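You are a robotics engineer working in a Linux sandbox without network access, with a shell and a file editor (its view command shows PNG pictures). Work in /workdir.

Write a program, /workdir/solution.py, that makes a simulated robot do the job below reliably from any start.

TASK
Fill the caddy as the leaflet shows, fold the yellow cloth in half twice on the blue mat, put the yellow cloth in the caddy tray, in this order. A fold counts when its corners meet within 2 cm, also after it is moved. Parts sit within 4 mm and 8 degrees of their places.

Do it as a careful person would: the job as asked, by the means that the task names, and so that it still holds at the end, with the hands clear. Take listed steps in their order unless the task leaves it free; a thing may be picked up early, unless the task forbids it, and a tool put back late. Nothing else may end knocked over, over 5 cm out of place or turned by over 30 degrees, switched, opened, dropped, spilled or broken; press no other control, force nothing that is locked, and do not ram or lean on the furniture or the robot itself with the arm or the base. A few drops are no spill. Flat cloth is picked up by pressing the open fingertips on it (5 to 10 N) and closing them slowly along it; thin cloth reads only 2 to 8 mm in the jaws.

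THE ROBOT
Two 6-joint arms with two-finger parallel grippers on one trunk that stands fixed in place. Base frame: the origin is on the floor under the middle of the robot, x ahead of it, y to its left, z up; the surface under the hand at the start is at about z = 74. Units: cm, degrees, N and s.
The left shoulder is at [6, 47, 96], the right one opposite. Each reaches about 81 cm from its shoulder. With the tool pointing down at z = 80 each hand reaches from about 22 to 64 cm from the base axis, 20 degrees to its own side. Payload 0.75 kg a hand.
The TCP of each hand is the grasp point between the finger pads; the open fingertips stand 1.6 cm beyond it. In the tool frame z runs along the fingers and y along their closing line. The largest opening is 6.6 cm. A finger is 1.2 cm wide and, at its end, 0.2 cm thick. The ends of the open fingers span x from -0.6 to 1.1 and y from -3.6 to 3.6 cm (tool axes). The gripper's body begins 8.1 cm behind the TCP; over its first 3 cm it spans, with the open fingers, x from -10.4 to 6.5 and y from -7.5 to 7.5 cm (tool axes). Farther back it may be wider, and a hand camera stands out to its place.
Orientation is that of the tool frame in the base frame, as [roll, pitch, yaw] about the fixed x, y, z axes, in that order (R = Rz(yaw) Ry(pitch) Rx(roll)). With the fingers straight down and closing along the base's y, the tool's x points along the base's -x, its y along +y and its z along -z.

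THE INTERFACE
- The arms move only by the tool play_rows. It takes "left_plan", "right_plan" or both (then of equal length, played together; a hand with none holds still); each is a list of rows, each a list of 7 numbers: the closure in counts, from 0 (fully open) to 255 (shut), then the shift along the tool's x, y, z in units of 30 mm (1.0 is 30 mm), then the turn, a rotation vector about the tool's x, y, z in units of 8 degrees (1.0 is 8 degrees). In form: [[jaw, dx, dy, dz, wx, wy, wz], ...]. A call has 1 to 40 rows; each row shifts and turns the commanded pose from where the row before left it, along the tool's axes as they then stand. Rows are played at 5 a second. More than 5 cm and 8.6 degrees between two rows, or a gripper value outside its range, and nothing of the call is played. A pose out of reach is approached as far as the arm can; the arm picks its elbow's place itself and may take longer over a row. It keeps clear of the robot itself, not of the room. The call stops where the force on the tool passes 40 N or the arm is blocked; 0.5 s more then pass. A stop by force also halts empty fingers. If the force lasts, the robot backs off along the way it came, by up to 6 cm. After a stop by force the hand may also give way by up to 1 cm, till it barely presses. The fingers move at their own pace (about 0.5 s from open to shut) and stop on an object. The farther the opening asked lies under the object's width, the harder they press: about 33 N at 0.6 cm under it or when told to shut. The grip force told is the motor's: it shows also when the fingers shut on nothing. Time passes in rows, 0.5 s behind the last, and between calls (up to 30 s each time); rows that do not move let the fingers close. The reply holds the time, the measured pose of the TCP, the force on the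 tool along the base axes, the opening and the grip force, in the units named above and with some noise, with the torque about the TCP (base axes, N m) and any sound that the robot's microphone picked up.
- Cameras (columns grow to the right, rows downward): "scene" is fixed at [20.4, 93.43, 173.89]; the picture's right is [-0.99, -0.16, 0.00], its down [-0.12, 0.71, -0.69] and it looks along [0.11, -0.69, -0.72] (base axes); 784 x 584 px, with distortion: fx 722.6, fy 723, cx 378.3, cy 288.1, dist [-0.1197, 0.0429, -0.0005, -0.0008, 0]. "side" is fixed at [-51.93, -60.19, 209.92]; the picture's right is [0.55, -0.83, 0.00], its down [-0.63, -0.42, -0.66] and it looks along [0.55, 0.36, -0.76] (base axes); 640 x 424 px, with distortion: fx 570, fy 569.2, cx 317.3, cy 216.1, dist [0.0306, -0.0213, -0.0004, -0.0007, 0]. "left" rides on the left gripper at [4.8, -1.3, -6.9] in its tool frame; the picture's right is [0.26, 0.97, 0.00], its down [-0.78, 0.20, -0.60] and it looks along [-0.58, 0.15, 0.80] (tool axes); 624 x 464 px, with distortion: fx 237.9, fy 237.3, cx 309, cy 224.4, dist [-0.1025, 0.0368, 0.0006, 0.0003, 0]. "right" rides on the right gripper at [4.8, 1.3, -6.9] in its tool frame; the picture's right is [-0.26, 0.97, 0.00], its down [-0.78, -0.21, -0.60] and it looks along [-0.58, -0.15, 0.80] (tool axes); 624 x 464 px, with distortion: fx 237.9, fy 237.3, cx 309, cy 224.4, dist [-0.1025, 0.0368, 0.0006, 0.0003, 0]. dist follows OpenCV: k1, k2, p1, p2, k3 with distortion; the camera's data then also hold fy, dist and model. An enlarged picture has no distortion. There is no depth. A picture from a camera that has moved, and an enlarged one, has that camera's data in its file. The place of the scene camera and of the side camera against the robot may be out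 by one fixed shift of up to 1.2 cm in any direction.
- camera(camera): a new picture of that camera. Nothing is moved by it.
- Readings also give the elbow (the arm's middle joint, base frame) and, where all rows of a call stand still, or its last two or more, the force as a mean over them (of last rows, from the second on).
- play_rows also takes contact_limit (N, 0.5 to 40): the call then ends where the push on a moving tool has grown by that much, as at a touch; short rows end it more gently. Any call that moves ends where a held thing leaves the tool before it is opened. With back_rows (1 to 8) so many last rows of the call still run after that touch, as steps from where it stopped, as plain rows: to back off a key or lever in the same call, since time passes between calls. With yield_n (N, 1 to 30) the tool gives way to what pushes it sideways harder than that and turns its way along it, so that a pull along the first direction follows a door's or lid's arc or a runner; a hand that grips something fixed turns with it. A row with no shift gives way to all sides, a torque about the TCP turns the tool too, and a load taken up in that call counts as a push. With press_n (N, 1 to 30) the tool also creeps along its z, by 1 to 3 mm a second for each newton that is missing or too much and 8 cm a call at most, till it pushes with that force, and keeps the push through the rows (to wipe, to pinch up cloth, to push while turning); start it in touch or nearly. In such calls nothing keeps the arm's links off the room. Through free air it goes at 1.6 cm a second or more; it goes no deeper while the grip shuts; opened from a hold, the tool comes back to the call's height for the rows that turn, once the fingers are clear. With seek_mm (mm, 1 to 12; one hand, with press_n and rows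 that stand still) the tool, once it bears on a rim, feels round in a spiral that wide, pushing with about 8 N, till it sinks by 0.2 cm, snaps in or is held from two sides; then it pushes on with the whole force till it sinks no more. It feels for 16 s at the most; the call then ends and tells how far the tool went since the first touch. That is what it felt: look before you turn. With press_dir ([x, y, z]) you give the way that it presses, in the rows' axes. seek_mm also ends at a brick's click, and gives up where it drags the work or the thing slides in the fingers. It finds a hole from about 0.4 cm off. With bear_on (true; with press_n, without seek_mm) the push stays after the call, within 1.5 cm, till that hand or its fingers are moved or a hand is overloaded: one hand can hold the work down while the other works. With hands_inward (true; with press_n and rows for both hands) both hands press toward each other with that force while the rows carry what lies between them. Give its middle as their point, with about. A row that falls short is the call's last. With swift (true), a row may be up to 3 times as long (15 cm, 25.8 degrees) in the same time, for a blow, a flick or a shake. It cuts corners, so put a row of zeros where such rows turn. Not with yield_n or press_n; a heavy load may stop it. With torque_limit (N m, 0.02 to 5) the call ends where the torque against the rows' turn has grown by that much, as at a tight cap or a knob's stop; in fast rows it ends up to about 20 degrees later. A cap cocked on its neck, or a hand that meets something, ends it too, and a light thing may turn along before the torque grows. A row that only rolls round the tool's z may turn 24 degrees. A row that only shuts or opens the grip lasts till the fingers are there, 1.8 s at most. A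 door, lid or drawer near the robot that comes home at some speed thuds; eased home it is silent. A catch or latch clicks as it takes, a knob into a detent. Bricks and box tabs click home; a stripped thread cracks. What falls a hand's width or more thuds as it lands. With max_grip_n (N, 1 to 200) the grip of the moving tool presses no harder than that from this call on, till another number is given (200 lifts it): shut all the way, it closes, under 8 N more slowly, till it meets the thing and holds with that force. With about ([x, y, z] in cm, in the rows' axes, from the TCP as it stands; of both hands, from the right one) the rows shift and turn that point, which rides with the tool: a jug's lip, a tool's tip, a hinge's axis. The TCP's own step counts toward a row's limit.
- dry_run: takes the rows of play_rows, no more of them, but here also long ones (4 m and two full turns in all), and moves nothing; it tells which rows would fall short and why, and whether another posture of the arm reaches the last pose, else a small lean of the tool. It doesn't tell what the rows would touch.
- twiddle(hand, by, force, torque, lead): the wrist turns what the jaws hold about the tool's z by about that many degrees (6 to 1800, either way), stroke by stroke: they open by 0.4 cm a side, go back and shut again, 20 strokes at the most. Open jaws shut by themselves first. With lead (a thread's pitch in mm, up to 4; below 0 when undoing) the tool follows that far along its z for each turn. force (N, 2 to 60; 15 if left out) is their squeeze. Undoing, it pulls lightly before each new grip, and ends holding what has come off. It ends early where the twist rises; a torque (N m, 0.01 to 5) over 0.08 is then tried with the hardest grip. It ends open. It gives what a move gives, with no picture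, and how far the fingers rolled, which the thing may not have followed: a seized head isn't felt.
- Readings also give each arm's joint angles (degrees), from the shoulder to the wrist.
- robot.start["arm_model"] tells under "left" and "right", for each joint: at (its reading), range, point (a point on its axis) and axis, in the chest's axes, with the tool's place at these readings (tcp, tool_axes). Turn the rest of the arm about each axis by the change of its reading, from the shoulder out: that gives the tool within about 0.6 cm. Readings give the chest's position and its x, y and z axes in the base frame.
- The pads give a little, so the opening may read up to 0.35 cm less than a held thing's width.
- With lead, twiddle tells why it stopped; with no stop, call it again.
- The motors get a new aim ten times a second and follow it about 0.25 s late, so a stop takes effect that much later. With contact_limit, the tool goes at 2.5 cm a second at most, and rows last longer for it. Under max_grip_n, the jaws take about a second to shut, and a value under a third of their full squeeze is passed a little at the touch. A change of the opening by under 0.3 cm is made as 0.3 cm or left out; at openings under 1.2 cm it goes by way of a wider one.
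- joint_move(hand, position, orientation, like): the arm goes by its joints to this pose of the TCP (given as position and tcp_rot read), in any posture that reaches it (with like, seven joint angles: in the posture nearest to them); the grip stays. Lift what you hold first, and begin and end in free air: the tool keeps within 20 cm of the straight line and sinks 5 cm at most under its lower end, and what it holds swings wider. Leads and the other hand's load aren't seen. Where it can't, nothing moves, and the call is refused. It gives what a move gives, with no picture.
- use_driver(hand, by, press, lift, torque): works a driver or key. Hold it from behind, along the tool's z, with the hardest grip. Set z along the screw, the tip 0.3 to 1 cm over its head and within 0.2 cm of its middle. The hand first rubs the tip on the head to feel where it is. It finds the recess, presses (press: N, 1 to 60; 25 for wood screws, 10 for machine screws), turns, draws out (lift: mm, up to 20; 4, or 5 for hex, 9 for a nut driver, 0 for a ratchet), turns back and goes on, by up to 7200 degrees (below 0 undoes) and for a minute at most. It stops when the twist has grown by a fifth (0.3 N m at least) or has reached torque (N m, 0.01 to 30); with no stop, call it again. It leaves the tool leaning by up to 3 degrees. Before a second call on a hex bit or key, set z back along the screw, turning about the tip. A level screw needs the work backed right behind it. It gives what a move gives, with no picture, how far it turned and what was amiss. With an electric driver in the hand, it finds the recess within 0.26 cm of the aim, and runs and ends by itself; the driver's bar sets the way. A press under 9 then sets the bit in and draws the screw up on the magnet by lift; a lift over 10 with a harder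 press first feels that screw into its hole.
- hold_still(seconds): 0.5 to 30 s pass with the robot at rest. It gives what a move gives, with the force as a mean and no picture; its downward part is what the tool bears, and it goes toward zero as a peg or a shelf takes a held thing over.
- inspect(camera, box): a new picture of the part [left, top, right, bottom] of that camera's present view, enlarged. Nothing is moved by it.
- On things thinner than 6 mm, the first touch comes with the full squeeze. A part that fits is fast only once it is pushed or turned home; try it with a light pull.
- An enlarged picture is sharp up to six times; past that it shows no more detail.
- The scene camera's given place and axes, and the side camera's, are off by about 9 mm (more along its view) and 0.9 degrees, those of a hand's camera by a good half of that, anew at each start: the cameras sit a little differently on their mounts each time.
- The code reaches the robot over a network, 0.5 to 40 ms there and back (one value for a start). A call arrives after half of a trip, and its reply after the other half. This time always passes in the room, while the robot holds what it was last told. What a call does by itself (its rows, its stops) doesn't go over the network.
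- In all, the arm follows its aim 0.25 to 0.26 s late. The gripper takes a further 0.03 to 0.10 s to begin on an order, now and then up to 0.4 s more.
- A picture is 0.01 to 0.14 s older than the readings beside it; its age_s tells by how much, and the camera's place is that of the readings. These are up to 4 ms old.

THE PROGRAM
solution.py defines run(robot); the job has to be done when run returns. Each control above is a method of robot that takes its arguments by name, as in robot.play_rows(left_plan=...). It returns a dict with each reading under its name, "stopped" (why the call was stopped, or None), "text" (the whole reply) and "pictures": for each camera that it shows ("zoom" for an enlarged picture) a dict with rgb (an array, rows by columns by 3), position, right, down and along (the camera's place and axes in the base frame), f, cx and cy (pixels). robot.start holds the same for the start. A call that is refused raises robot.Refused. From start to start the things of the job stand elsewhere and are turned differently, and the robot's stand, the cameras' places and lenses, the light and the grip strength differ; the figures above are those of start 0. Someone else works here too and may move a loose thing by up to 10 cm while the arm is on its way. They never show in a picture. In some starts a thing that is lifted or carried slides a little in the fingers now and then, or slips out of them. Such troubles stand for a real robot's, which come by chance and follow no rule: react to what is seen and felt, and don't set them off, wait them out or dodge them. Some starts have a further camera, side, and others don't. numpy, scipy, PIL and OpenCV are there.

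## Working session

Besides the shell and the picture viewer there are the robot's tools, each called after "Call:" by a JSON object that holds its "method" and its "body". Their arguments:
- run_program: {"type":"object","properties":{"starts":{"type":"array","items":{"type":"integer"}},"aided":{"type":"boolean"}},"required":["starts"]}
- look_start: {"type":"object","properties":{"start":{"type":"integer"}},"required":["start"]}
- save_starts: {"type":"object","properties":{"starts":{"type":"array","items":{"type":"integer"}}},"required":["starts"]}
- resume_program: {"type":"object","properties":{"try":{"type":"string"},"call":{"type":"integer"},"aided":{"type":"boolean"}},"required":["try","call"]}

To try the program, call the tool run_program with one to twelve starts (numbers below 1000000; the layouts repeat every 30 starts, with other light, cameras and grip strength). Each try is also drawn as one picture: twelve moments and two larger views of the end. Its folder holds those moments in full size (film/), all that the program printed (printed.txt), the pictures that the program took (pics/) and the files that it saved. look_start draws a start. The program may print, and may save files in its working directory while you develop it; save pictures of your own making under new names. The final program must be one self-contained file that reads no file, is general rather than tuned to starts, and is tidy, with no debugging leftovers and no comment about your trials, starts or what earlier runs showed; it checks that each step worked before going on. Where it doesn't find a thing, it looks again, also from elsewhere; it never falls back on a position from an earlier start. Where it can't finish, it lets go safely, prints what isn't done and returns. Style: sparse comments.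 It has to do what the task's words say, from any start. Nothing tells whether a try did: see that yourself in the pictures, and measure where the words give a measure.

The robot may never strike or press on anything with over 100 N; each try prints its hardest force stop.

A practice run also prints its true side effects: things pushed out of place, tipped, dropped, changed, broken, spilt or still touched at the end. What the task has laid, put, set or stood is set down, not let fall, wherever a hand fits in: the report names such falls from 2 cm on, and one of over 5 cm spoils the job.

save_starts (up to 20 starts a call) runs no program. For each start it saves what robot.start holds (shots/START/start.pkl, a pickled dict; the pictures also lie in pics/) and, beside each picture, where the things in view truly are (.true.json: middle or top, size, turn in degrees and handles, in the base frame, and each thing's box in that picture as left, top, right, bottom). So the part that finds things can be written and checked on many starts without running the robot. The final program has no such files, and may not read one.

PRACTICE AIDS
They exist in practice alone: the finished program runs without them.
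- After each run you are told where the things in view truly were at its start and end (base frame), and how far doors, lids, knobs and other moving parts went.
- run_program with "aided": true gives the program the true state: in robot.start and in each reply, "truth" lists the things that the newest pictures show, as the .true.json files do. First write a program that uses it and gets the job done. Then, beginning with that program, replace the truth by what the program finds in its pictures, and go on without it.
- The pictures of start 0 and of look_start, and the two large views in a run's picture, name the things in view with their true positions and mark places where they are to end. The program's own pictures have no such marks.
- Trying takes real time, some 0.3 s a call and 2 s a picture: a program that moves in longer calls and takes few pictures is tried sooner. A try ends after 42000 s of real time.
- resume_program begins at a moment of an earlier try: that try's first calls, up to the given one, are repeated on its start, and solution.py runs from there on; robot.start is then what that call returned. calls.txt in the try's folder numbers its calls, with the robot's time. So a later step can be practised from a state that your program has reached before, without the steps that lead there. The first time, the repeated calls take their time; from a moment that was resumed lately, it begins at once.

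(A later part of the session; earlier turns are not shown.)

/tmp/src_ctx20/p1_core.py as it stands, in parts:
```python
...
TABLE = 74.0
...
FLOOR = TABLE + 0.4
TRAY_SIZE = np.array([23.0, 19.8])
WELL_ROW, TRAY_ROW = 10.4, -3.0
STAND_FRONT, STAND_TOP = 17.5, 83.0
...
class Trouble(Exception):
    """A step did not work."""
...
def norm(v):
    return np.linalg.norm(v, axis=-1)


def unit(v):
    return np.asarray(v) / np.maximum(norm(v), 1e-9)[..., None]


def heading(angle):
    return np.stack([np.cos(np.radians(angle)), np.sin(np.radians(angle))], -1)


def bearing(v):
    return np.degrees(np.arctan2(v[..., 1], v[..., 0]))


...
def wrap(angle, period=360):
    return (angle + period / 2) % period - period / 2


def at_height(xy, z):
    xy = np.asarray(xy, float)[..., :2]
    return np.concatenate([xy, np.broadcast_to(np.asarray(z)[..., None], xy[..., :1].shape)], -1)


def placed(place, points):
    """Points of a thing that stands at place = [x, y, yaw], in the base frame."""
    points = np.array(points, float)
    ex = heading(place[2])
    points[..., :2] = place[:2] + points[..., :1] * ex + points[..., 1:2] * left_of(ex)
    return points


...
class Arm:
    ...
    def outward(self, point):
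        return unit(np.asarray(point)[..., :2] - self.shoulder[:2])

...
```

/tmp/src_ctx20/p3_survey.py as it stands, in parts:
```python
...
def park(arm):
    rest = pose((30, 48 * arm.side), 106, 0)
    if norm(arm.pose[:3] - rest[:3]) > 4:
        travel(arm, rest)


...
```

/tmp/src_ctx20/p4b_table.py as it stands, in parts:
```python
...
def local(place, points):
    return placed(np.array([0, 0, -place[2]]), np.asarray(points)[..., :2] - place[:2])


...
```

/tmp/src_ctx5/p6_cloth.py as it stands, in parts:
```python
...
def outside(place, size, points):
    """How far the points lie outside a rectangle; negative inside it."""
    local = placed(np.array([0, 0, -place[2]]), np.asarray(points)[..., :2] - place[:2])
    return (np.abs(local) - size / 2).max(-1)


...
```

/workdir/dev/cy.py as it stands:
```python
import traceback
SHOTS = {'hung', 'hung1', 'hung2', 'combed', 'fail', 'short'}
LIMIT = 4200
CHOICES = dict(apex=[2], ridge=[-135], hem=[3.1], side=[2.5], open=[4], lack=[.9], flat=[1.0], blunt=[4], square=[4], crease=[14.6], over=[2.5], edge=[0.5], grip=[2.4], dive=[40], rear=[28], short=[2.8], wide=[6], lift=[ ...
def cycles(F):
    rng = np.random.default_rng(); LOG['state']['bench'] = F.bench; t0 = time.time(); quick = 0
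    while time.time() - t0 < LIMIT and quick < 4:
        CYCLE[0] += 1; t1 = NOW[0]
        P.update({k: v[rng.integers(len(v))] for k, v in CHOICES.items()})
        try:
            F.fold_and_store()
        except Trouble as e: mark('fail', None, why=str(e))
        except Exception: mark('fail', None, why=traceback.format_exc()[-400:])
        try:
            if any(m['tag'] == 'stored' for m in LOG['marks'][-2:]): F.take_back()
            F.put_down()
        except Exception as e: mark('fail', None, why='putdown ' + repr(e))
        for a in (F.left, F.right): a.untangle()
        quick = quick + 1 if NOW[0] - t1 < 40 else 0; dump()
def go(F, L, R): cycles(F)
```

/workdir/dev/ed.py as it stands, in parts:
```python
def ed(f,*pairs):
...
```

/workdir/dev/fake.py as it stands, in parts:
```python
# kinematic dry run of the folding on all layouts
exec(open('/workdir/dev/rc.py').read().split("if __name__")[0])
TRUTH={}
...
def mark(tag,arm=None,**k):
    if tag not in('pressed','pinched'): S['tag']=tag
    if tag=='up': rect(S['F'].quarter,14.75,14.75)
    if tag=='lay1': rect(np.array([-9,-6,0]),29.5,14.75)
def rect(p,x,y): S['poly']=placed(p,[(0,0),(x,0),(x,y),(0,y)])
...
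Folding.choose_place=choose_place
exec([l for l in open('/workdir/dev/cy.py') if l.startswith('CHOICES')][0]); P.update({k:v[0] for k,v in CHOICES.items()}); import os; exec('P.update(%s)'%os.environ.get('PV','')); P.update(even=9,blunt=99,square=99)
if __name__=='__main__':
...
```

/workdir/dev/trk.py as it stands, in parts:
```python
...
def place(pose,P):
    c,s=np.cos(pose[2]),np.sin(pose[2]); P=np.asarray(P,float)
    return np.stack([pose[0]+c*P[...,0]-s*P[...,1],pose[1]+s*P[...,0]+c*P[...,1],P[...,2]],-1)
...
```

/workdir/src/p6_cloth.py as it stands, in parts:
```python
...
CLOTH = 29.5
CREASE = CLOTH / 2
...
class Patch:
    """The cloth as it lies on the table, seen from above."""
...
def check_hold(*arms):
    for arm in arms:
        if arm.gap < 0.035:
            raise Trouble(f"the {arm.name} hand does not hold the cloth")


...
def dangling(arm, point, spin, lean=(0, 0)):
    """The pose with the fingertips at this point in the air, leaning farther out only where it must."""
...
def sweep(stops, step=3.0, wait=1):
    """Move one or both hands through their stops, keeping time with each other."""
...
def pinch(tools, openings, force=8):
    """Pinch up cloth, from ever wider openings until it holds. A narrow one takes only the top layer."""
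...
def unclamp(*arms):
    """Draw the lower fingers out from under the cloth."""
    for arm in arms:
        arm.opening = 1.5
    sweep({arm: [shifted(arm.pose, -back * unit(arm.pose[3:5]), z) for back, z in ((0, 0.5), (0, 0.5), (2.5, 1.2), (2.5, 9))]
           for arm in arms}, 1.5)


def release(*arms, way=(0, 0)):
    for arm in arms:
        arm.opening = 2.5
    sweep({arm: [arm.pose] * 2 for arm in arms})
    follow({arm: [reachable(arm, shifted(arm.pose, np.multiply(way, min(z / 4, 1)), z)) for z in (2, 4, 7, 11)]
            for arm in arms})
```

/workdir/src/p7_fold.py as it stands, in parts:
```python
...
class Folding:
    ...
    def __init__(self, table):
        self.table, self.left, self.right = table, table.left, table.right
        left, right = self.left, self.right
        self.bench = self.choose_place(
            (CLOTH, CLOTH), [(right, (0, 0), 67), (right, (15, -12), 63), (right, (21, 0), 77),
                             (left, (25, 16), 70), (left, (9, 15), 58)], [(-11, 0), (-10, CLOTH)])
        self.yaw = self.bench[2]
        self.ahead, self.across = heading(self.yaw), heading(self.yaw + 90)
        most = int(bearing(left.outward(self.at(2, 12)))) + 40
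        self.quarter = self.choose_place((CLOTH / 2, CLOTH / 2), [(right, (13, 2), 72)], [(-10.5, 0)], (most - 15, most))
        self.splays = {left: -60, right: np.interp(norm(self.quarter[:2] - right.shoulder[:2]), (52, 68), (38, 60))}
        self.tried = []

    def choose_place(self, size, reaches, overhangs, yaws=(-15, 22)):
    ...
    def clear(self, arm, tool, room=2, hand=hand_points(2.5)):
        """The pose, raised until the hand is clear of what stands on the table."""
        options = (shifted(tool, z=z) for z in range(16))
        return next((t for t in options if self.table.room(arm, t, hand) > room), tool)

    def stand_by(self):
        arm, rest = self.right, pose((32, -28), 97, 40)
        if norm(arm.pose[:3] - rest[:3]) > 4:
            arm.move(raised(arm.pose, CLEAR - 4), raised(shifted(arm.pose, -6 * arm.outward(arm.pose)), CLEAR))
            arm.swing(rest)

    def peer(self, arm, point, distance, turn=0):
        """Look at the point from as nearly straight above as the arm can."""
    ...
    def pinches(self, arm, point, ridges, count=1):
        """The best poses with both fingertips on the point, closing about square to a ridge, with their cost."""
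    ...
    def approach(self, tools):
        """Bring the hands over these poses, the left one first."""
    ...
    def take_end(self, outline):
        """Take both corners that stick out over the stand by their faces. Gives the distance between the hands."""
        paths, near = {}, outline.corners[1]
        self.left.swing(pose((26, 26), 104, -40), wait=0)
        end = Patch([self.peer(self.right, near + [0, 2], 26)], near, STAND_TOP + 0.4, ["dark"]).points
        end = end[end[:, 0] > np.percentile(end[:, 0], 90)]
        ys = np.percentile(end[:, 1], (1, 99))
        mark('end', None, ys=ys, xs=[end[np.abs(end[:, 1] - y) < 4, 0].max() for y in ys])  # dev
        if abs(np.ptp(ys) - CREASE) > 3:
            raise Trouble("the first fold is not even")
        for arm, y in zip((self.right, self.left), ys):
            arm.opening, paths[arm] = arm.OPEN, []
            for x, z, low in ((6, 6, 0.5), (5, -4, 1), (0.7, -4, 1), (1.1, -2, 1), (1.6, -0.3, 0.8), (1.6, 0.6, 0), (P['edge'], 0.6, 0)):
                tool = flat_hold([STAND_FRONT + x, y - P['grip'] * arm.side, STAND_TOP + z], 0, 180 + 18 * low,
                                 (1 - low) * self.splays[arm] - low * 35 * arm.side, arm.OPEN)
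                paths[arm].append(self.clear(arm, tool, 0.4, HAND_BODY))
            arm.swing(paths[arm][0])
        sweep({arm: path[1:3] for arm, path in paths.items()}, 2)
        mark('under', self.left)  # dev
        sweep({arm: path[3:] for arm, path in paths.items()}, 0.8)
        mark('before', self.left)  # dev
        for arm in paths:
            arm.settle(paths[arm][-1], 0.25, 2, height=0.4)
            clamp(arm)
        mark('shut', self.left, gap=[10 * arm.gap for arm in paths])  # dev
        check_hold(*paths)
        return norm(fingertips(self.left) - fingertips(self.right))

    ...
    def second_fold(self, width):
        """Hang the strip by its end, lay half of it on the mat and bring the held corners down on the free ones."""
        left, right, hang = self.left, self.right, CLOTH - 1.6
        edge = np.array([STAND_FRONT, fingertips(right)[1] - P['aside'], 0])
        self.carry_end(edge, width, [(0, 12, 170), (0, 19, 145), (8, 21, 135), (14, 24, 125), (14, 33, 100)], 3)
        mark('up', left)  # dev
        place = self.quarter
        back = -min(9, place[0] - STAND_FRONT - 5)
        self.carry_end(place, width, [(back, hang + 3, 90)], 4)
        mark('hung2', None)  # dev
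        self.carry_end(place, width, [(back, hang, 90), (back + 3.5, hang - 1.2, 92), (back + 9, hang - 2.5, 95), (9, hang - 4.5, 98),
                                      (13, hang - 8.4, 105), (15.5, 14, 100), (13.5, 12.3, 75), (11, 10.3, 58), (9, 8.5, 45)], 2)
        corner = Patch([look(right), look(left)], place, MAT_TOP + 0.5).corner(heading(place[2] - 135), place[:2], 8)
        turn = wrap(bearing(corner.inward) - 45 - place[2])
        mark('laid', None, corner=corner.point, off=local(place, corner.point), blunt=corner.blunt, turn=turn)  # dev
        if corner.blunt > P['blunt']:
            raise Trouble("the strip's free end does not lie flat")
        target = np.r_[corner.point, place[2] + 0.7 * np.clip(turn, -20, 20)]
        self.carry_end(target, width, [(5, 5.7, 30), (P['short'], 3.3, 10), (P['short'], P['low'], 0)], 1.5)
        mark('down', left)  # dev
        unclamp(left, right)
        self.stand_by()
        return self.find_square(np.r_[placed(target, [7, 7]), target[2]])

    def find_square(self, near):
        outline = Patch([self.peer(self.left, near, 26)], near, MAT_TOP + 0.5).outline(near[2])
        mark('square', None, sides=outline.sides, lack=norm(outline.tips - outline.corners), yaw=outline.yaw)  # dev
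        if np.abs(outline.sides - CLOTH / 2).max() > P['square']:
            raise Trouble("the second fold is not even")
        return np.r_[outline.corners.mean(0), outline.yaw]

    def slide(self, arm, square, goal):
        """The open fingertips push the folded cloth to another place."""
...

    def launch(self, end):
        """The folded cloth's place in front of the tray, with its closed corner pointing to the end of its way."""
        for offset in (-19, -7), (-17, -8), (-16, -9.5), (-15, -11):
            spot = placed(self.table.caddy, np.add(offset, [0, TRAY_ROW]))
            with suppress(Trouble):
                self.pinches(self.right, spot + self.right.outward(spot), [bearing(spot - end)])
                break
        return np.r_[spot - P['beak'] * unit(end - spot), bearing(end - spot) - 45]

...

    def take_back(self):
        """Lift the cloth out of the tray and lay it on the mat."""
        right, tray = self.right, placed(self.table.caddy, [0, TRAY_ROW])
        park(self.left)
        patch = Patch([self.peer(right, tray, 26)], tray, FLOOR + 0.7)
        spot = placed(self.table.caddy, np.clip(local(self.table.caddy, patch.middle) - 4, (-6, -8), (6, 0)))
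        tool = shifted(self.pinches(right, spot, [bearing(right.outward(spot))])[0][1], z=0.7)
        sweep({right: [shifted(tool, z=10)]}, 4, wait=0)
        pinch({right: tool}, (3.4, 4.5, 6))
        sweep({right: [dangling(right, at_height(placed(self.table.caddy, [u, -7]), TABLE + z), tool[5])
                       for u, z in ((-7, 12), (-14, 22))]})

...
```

View /workdir/view/a.png

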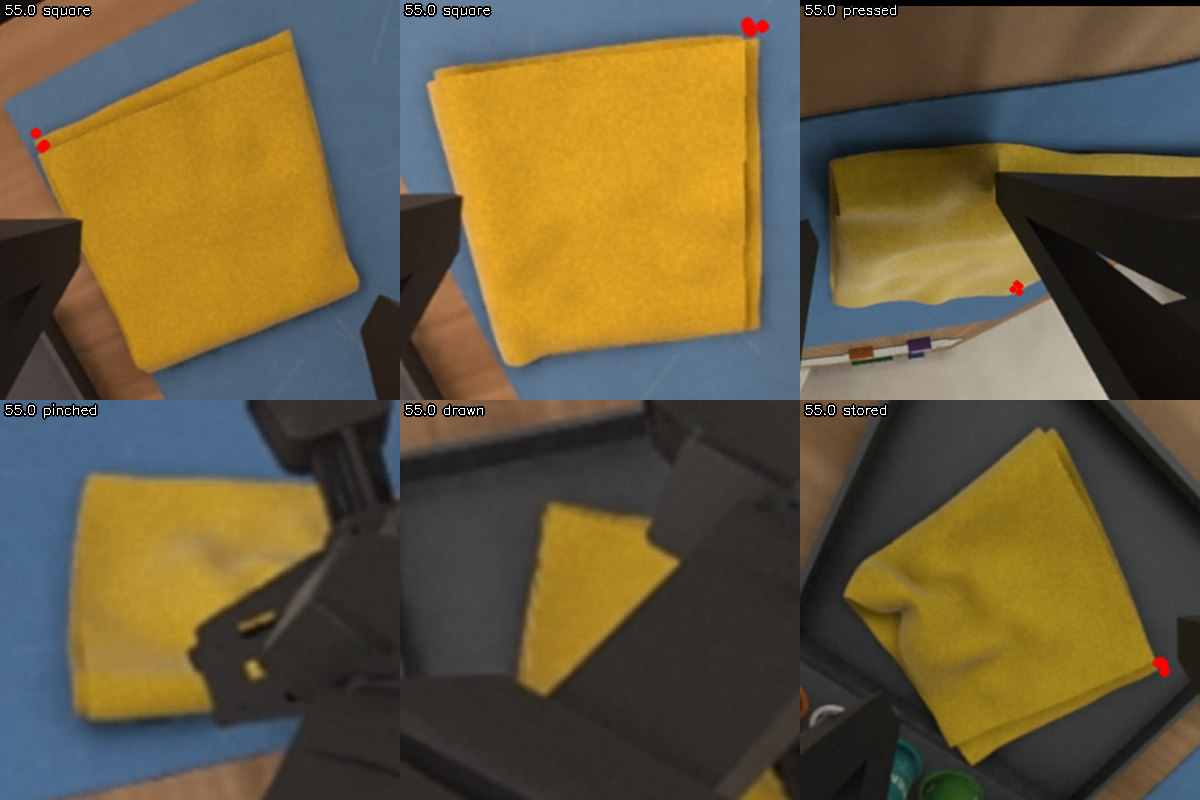

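```bash
cd /workdir && cat > /tmp/e.py <<'E'
import sys; sys.path.insert(0,'/workdir/dev')
from ed import ed
ed('src/p7_fold.py',
("    def launch(self", "    def take_back"),
'''    def launch(self, tray):
        """The folded cloth's place in front of the tray, with its closed corner toward the right hand."""
        for offset in (-19, -10), (-17, -10), (-15, -11), (-13, -13):
            spot = placed(tray, offset)
            with suppress(Trouble):
                way = self.pinches(self.right, spot + self.right.outward(spot), [bearing(spot - tray[:2])])[0][1][5]
                return np.r_[spot + P['beak'] * heading(way), way + 135]
        raise Trouble("the right hand does not reach past the caddy")

    def store(self, square):
        """Pinch the folded cloth at its closed corner and draw it low over the wall, so that it trails into the tray."""
        right, tray = self.right, self.tray
        goal = self.launch(tray)
        self.slide(min(self.left, right, key=lambda arm: norm(goal[:2] - arm.shoulder[:2])), square, goal)
        square = self.find_square(goal)
        spot = square[:2] + P['beak'] * heading(square[2] + 45)
        tool = self.pinches(right, spot, [square[2] - 135])[0][1]
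        self.approach({right: tool})
        pinch({right: tool}, (P['wide'], right.OPEN))
        way, stops = tray[:2] + (P['beak'] + 0.5) * unit(tray[:2] - spot) - spot, []
        turn = wrap(bearing(way) - square[2] - 40)
        for share, z in (0, P['lift'] - 1), (0.12, P['lift']), (0.3, P['lift']), (0.5, P['lift'] - 1), (0.7, 2.8), (0.85, 2.1), (1, 1.2):
            point, spin = at_height(spot + share * way, TABLE + z), tool[5] + turn * (1 - np.exp(-3 * share))
            stops.append(self.clear(right, dangling(right, point, spin, (1 - share) * tool[3:5]), 0.8))
        sweep({right: stops}, 1.5)
        mark('drawn', right, gap=10 * right.gap)  # dev
        release(right)
        patch = Patch([self.peer(right, tray, 30)], tray, FLOOR + 0.7, ["dark"])
        over, outline = outside(tray, TRAY_SIZE, patch.rim).max(), patch.outline(bearing(way) - 45)
        mark('stored', None, over=over, area=patch.area, sides=outline.sides, lack=norm(outline.tips - outline.corners), yaw=outline.yaw - tray[2], mid=local(tray, patch.middle))  # dev
        if over > 0.5 or not 0.2 < patch.area / CLOTH ** 2 < 0.28:
            raise Trouble("the cloth does not lie folded in the tray")
        self.stand_by()

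''',
'''        right, tray = self.right, placed(self.table.caddy, [0, TRAY_ROW])
        park(self.left)
        patch = Patch([self.peer(right, tray, 26)], tray, FLOOR + 0.7)
        spot = placed(self.table.caddy, np.clip(local(self.table.caddy, patch.middle) - 4, (-6, -8), (6, 0)))
''','''        right, tray = self.right, self.tray
        park(self.left)
        patch = Patch([self.peer(right, tray, 30)], tray, FLOOR + 0.7, ["dark"])
        inside = np.minimum(KDTree(patch.rim).query(patch.points)[0], -outside(tray, TRAY_SIZE, patch.points) - 2)
        if inside.max() < 1.5:
            return
        spot = patch.points[np.argmax(np.minimum(inside, 3) - norm(patch.points - placed(tray, [-12, -10])) / 100)]
''',
"        self.tried = []\n", "        self.tray = np.r_[placed(table.caddy, [0, TRAY_ROW]), table.caddy[2]]\n        self.tried = []\n",
'''    def find_square(self, near):
''','''    def find_square(self, near):
        self.stand_by()
''',
'''        unclamp(left, right)
        self.stand_by()
''','''        unclamp(left, right)
''',
'''        if abs(np.ptp(ys) - CREASE) > 3:
            raise Trouble("the first fold is not even")
        for arm, y in zip((self.right, self.left), ys):''','''        for arm, y in zip((self.right, self.left), (ys[0], max(ys[1], ys[0] + 14.3))):''',
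)
ed('src/p6_cloth.py',"if arm.gap < 0.035:","if not 0.035 < arm.gap < 1.5:")
ed('dev/cy.py',", u=[7], v=[3.5]","")
E
python3 /tmp/e.py; sed -i "s/    if tag=='lay1': rect/    if tag=='drawn': rect(np.r_[placed(S['F'].tray,[-7.3,-7.3]),S['F'].tray[2]],14.6,14.6)\n    if tag=='lay1': rect/" dev/fake.py; (python3 dev/fake.py $(seq 0 14) > /tmp/f1 2>&1 &  python3 dev/fake.py $(seq 15 29) > /tmp/f2 2>&1; wait); cat /tmp/f1 /tmp/f2 | cut -c1-220
```

```text
0 31,5,-12/-2 32,3,-7/-2 >37,10,242(-25,-16) lay1:Rhigh-0.5 under:Rroom-0.1 under:Lroom-0.2 
1 33,1,3/-0 34,5,-24/-2 >41,6,250(-26,-14) lay1:Rhigh-0.5 under:Rroom-0.2 under:Lroom-0.2 
2 28,5,0/-1 27,9,-24/-3 >29,12,248(-25,-16) hung:Rhigh-3.5 lay1:Rhigh-0.5 under:Rroom-0.2 under:Lroom-0.2 
3 32,3,-3/-2 32,4,-10/-2 >37,9,255(-25,-16) lay1:Rhigh-1.5 under:Rroom-0.1 under:Lroom-0.2 
4 27,17,-3/3 28,16,2/1 >34,23,229(-22,-13) hung:Rhigh-0.5 passed:Rhigh-0.5 hung1:Rhigh-1.5 lay1:Rhigh-1.5 under:Rroom-0.2 under:Lroom-0.2 laid:Ldev-7.0 
5 33,0,3/-1 35,4,-24/-2 >40,5,256(-25,-15) lay1:Rhigh-0.5 under:Rroom-0.1 under:Lroom-0.2 
6 29,13,0/4 27,13,-15/0 >34,19,234(-26,-12) hung:Rhigh-0.5 lay1:Rhigh-1.5 under:Rroom-0.2 under:Lroom-0.2 
7 30,0,6/-1 29,4,-19/-2 >33,6,265(-25,-16) lay1:Rhigh-1.5 under:Rroom-0.1 under:Lroom-0.2 
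8 28,16,-3/3 28,18,-8/1 >34,25,219(-22,-14) hung:Rhigh-0.5 passed:Rhigh-0.5 hung1:Rhigh-1.5 lay1:Rhigh-1.5 under:Rroom-0.2 under:Lroom-0.2 
9 29,7,-6/-2 27,10,-21/-2 >33,14,244(-25,-16) lay1:Rhigh-1.5 under:Rroom-0.2 under:Lroom-0.2 
10 29,14,-3/1 28,17,-13/1 >37,22,225(-22,-14) hung:Rhigh-0.5 passed:Rhigh-0.5 hung1:Rhigh-0.5 lay1:Rhigh-1.5 under:Rroom-0.2 under:Lroom-0.2 
11 36,8,-9/0 36,9,-13/-1 >47,16,215(-26,-12) hung:Rhigh-0.5 passed:Rup-0.3 hung1:Rhigh-0.5 lay1:Rhigh-1.5 under:Rroom-0.2 under:Lroom-0.2 
12 34,5,0/1 33,7,-19/-0 >44,13,225(-26,-11) passed:Rup-0.6 hung1:Rhigh-0.5 lay1:Rhigh-1.5 under:Rroom-0.2 under:Lroom-0.2 
13 29,-2,3/1 27,3,-27/-2 >30,3,262(-25,-16) lay1:Rhigh-1.5 under:Rroom-0.1 under:Lroom-0.2 laid:Rhigh-2.5 
14 29,4,3/3 27,8,-16/-2 >28,9,263(-25,-16) hung:Rhigh-2.5 lay1:Rhigh-1.5 under:Rroom-0.1 under:Lroom-0.2 
15 29,3,3/-2 27,8,-21/-2 >31,10,257(-25,-16) lay1:Rhigh-1.5 under:Rroom-0.2 under:Lroom-0.2 
16 33,2,-6/-2 32,3,-9/-2 >38,10,245(-25,-16) lay1:Rhigh-1.5 under:Rroom-0.1 under:Lroom-0.2 
17 28,7,0/-1 28,10,-19/-2 >33,13,252(-25,-15) lay1:Rhigh-1.5 under:Rroom-0.2 under:Lroom-0.2 
18 29,6,3/-1 27,12,-24/-2 >33,15,249(-25,-15) lay1:Rhigh-1.5 under:Rroom-0.2 under:Lroom-0.2 
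19 34,3,0/-0 34,6,-21/-1 >42,9,241(-26,-13) lay1:Rhigh-0.5 under:Rroom-0.2 under:Lroom-0.2 
20 30,-9,3/-2 30,-8,-22/-2 >35,-6,256(-25,-16) lay1:Rhigh-1.5 under:Rroom-0.1 under:Lroom-0.2 
21 28,13,-3/0 28,14,-15/0 >36,21,215(-26,-11) hung:Rhigh-0.5 passed:Rup-1.3 lay1:Rhigh-1.5 under:Rroom-0.2 under:Lroom-0.2 
22 30,7,-12/-2 30,7,-16/-2 >36,14,240(-25,-16) lay1:Rhigh-1.5 under:Rroom-0.2 under:Lroom-0.2 
23 28,-1,0/3 27,1,-25/-2 >29,1,262(-25,-16) lay1:Rhigh-0.5 under:Rroom-0.1 under:Lroom-0.2 laid:Rhigh-1.5 
24 29,5,3/-0 27,12,-24/-2 >28,14,253(-25,-16) hung:Rhigh-5.5 lay1:Rhigh-1.5 under:Rroom-0.2 under:Lroom-0.2 
25 31,8,-9/-2 31,9,-14/-2 >38,15,236(-25,-15) lay1:Rhigh-1.5 under:Rroom-0.2 under:Lroom-0.2 
26 32,6,-12/-2 32,6,-15/-2 >38,13,239(-25,-16) lay1:Rhigh-1.5 under:Rroom-0.2 under:Lroom-0.2 
27 28,8,0/2 28,12,-22/-1 >30,15,252(-25,-15) hung:Rhigh-3.5 lay1:Rhigh-1.5 under:Rroom-0.2 under:Lroom-0.2 
28 37,12,-12/1 38,10,-7/2 >45,16,219(-20,-16) hung:Rhigh-0.5 passed:Rhigh-0.5 hung1:Rhigh-1.5 lay1:Rhigh-1.5 under:Rroom-0.2 under:Lroom-0.2 
29 29,6,3/6 27,11,-23/-2 >26,11,265(-25,-16) hung:Rhigh-4.5 lay1:Rhigh-1.5 under:Rroom-0.2 under:Lroom-0.2 
```

```bash
cd /workdir && cat > /tmp/e.py <<'E'
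import sys; sys.path.insert(0,'/workdir/dev')
from ed import ed
ed('src/p7_fold.py',
"(-19, -10), (-17, -10), (-15, -11), (-13, -13):", "(-19, -8.5), (-19, -7), (-19, -5), (-17, -10), (-15, -11), (-13, -13):",
'''                return np.r_[spot + P['beak'] * heading(way), way + 135]
''','''                place = np.r_[spot + P['beak'] * heading(way), way + 135]
                if place[0] > STAND_FRONT + 12:
                    return place
''')
ed('dev/cy.py',"apex=[2]","apex=[2,5]","'fail', 'short'}","'fail', 'short', 'lay1'}")
E
python3 /tmp/e.py && dev/mk.sh dev/cy.py dev/y1.py
cp -r src /tmp/src_ctx20b; echo ok
```

```text
ok
```

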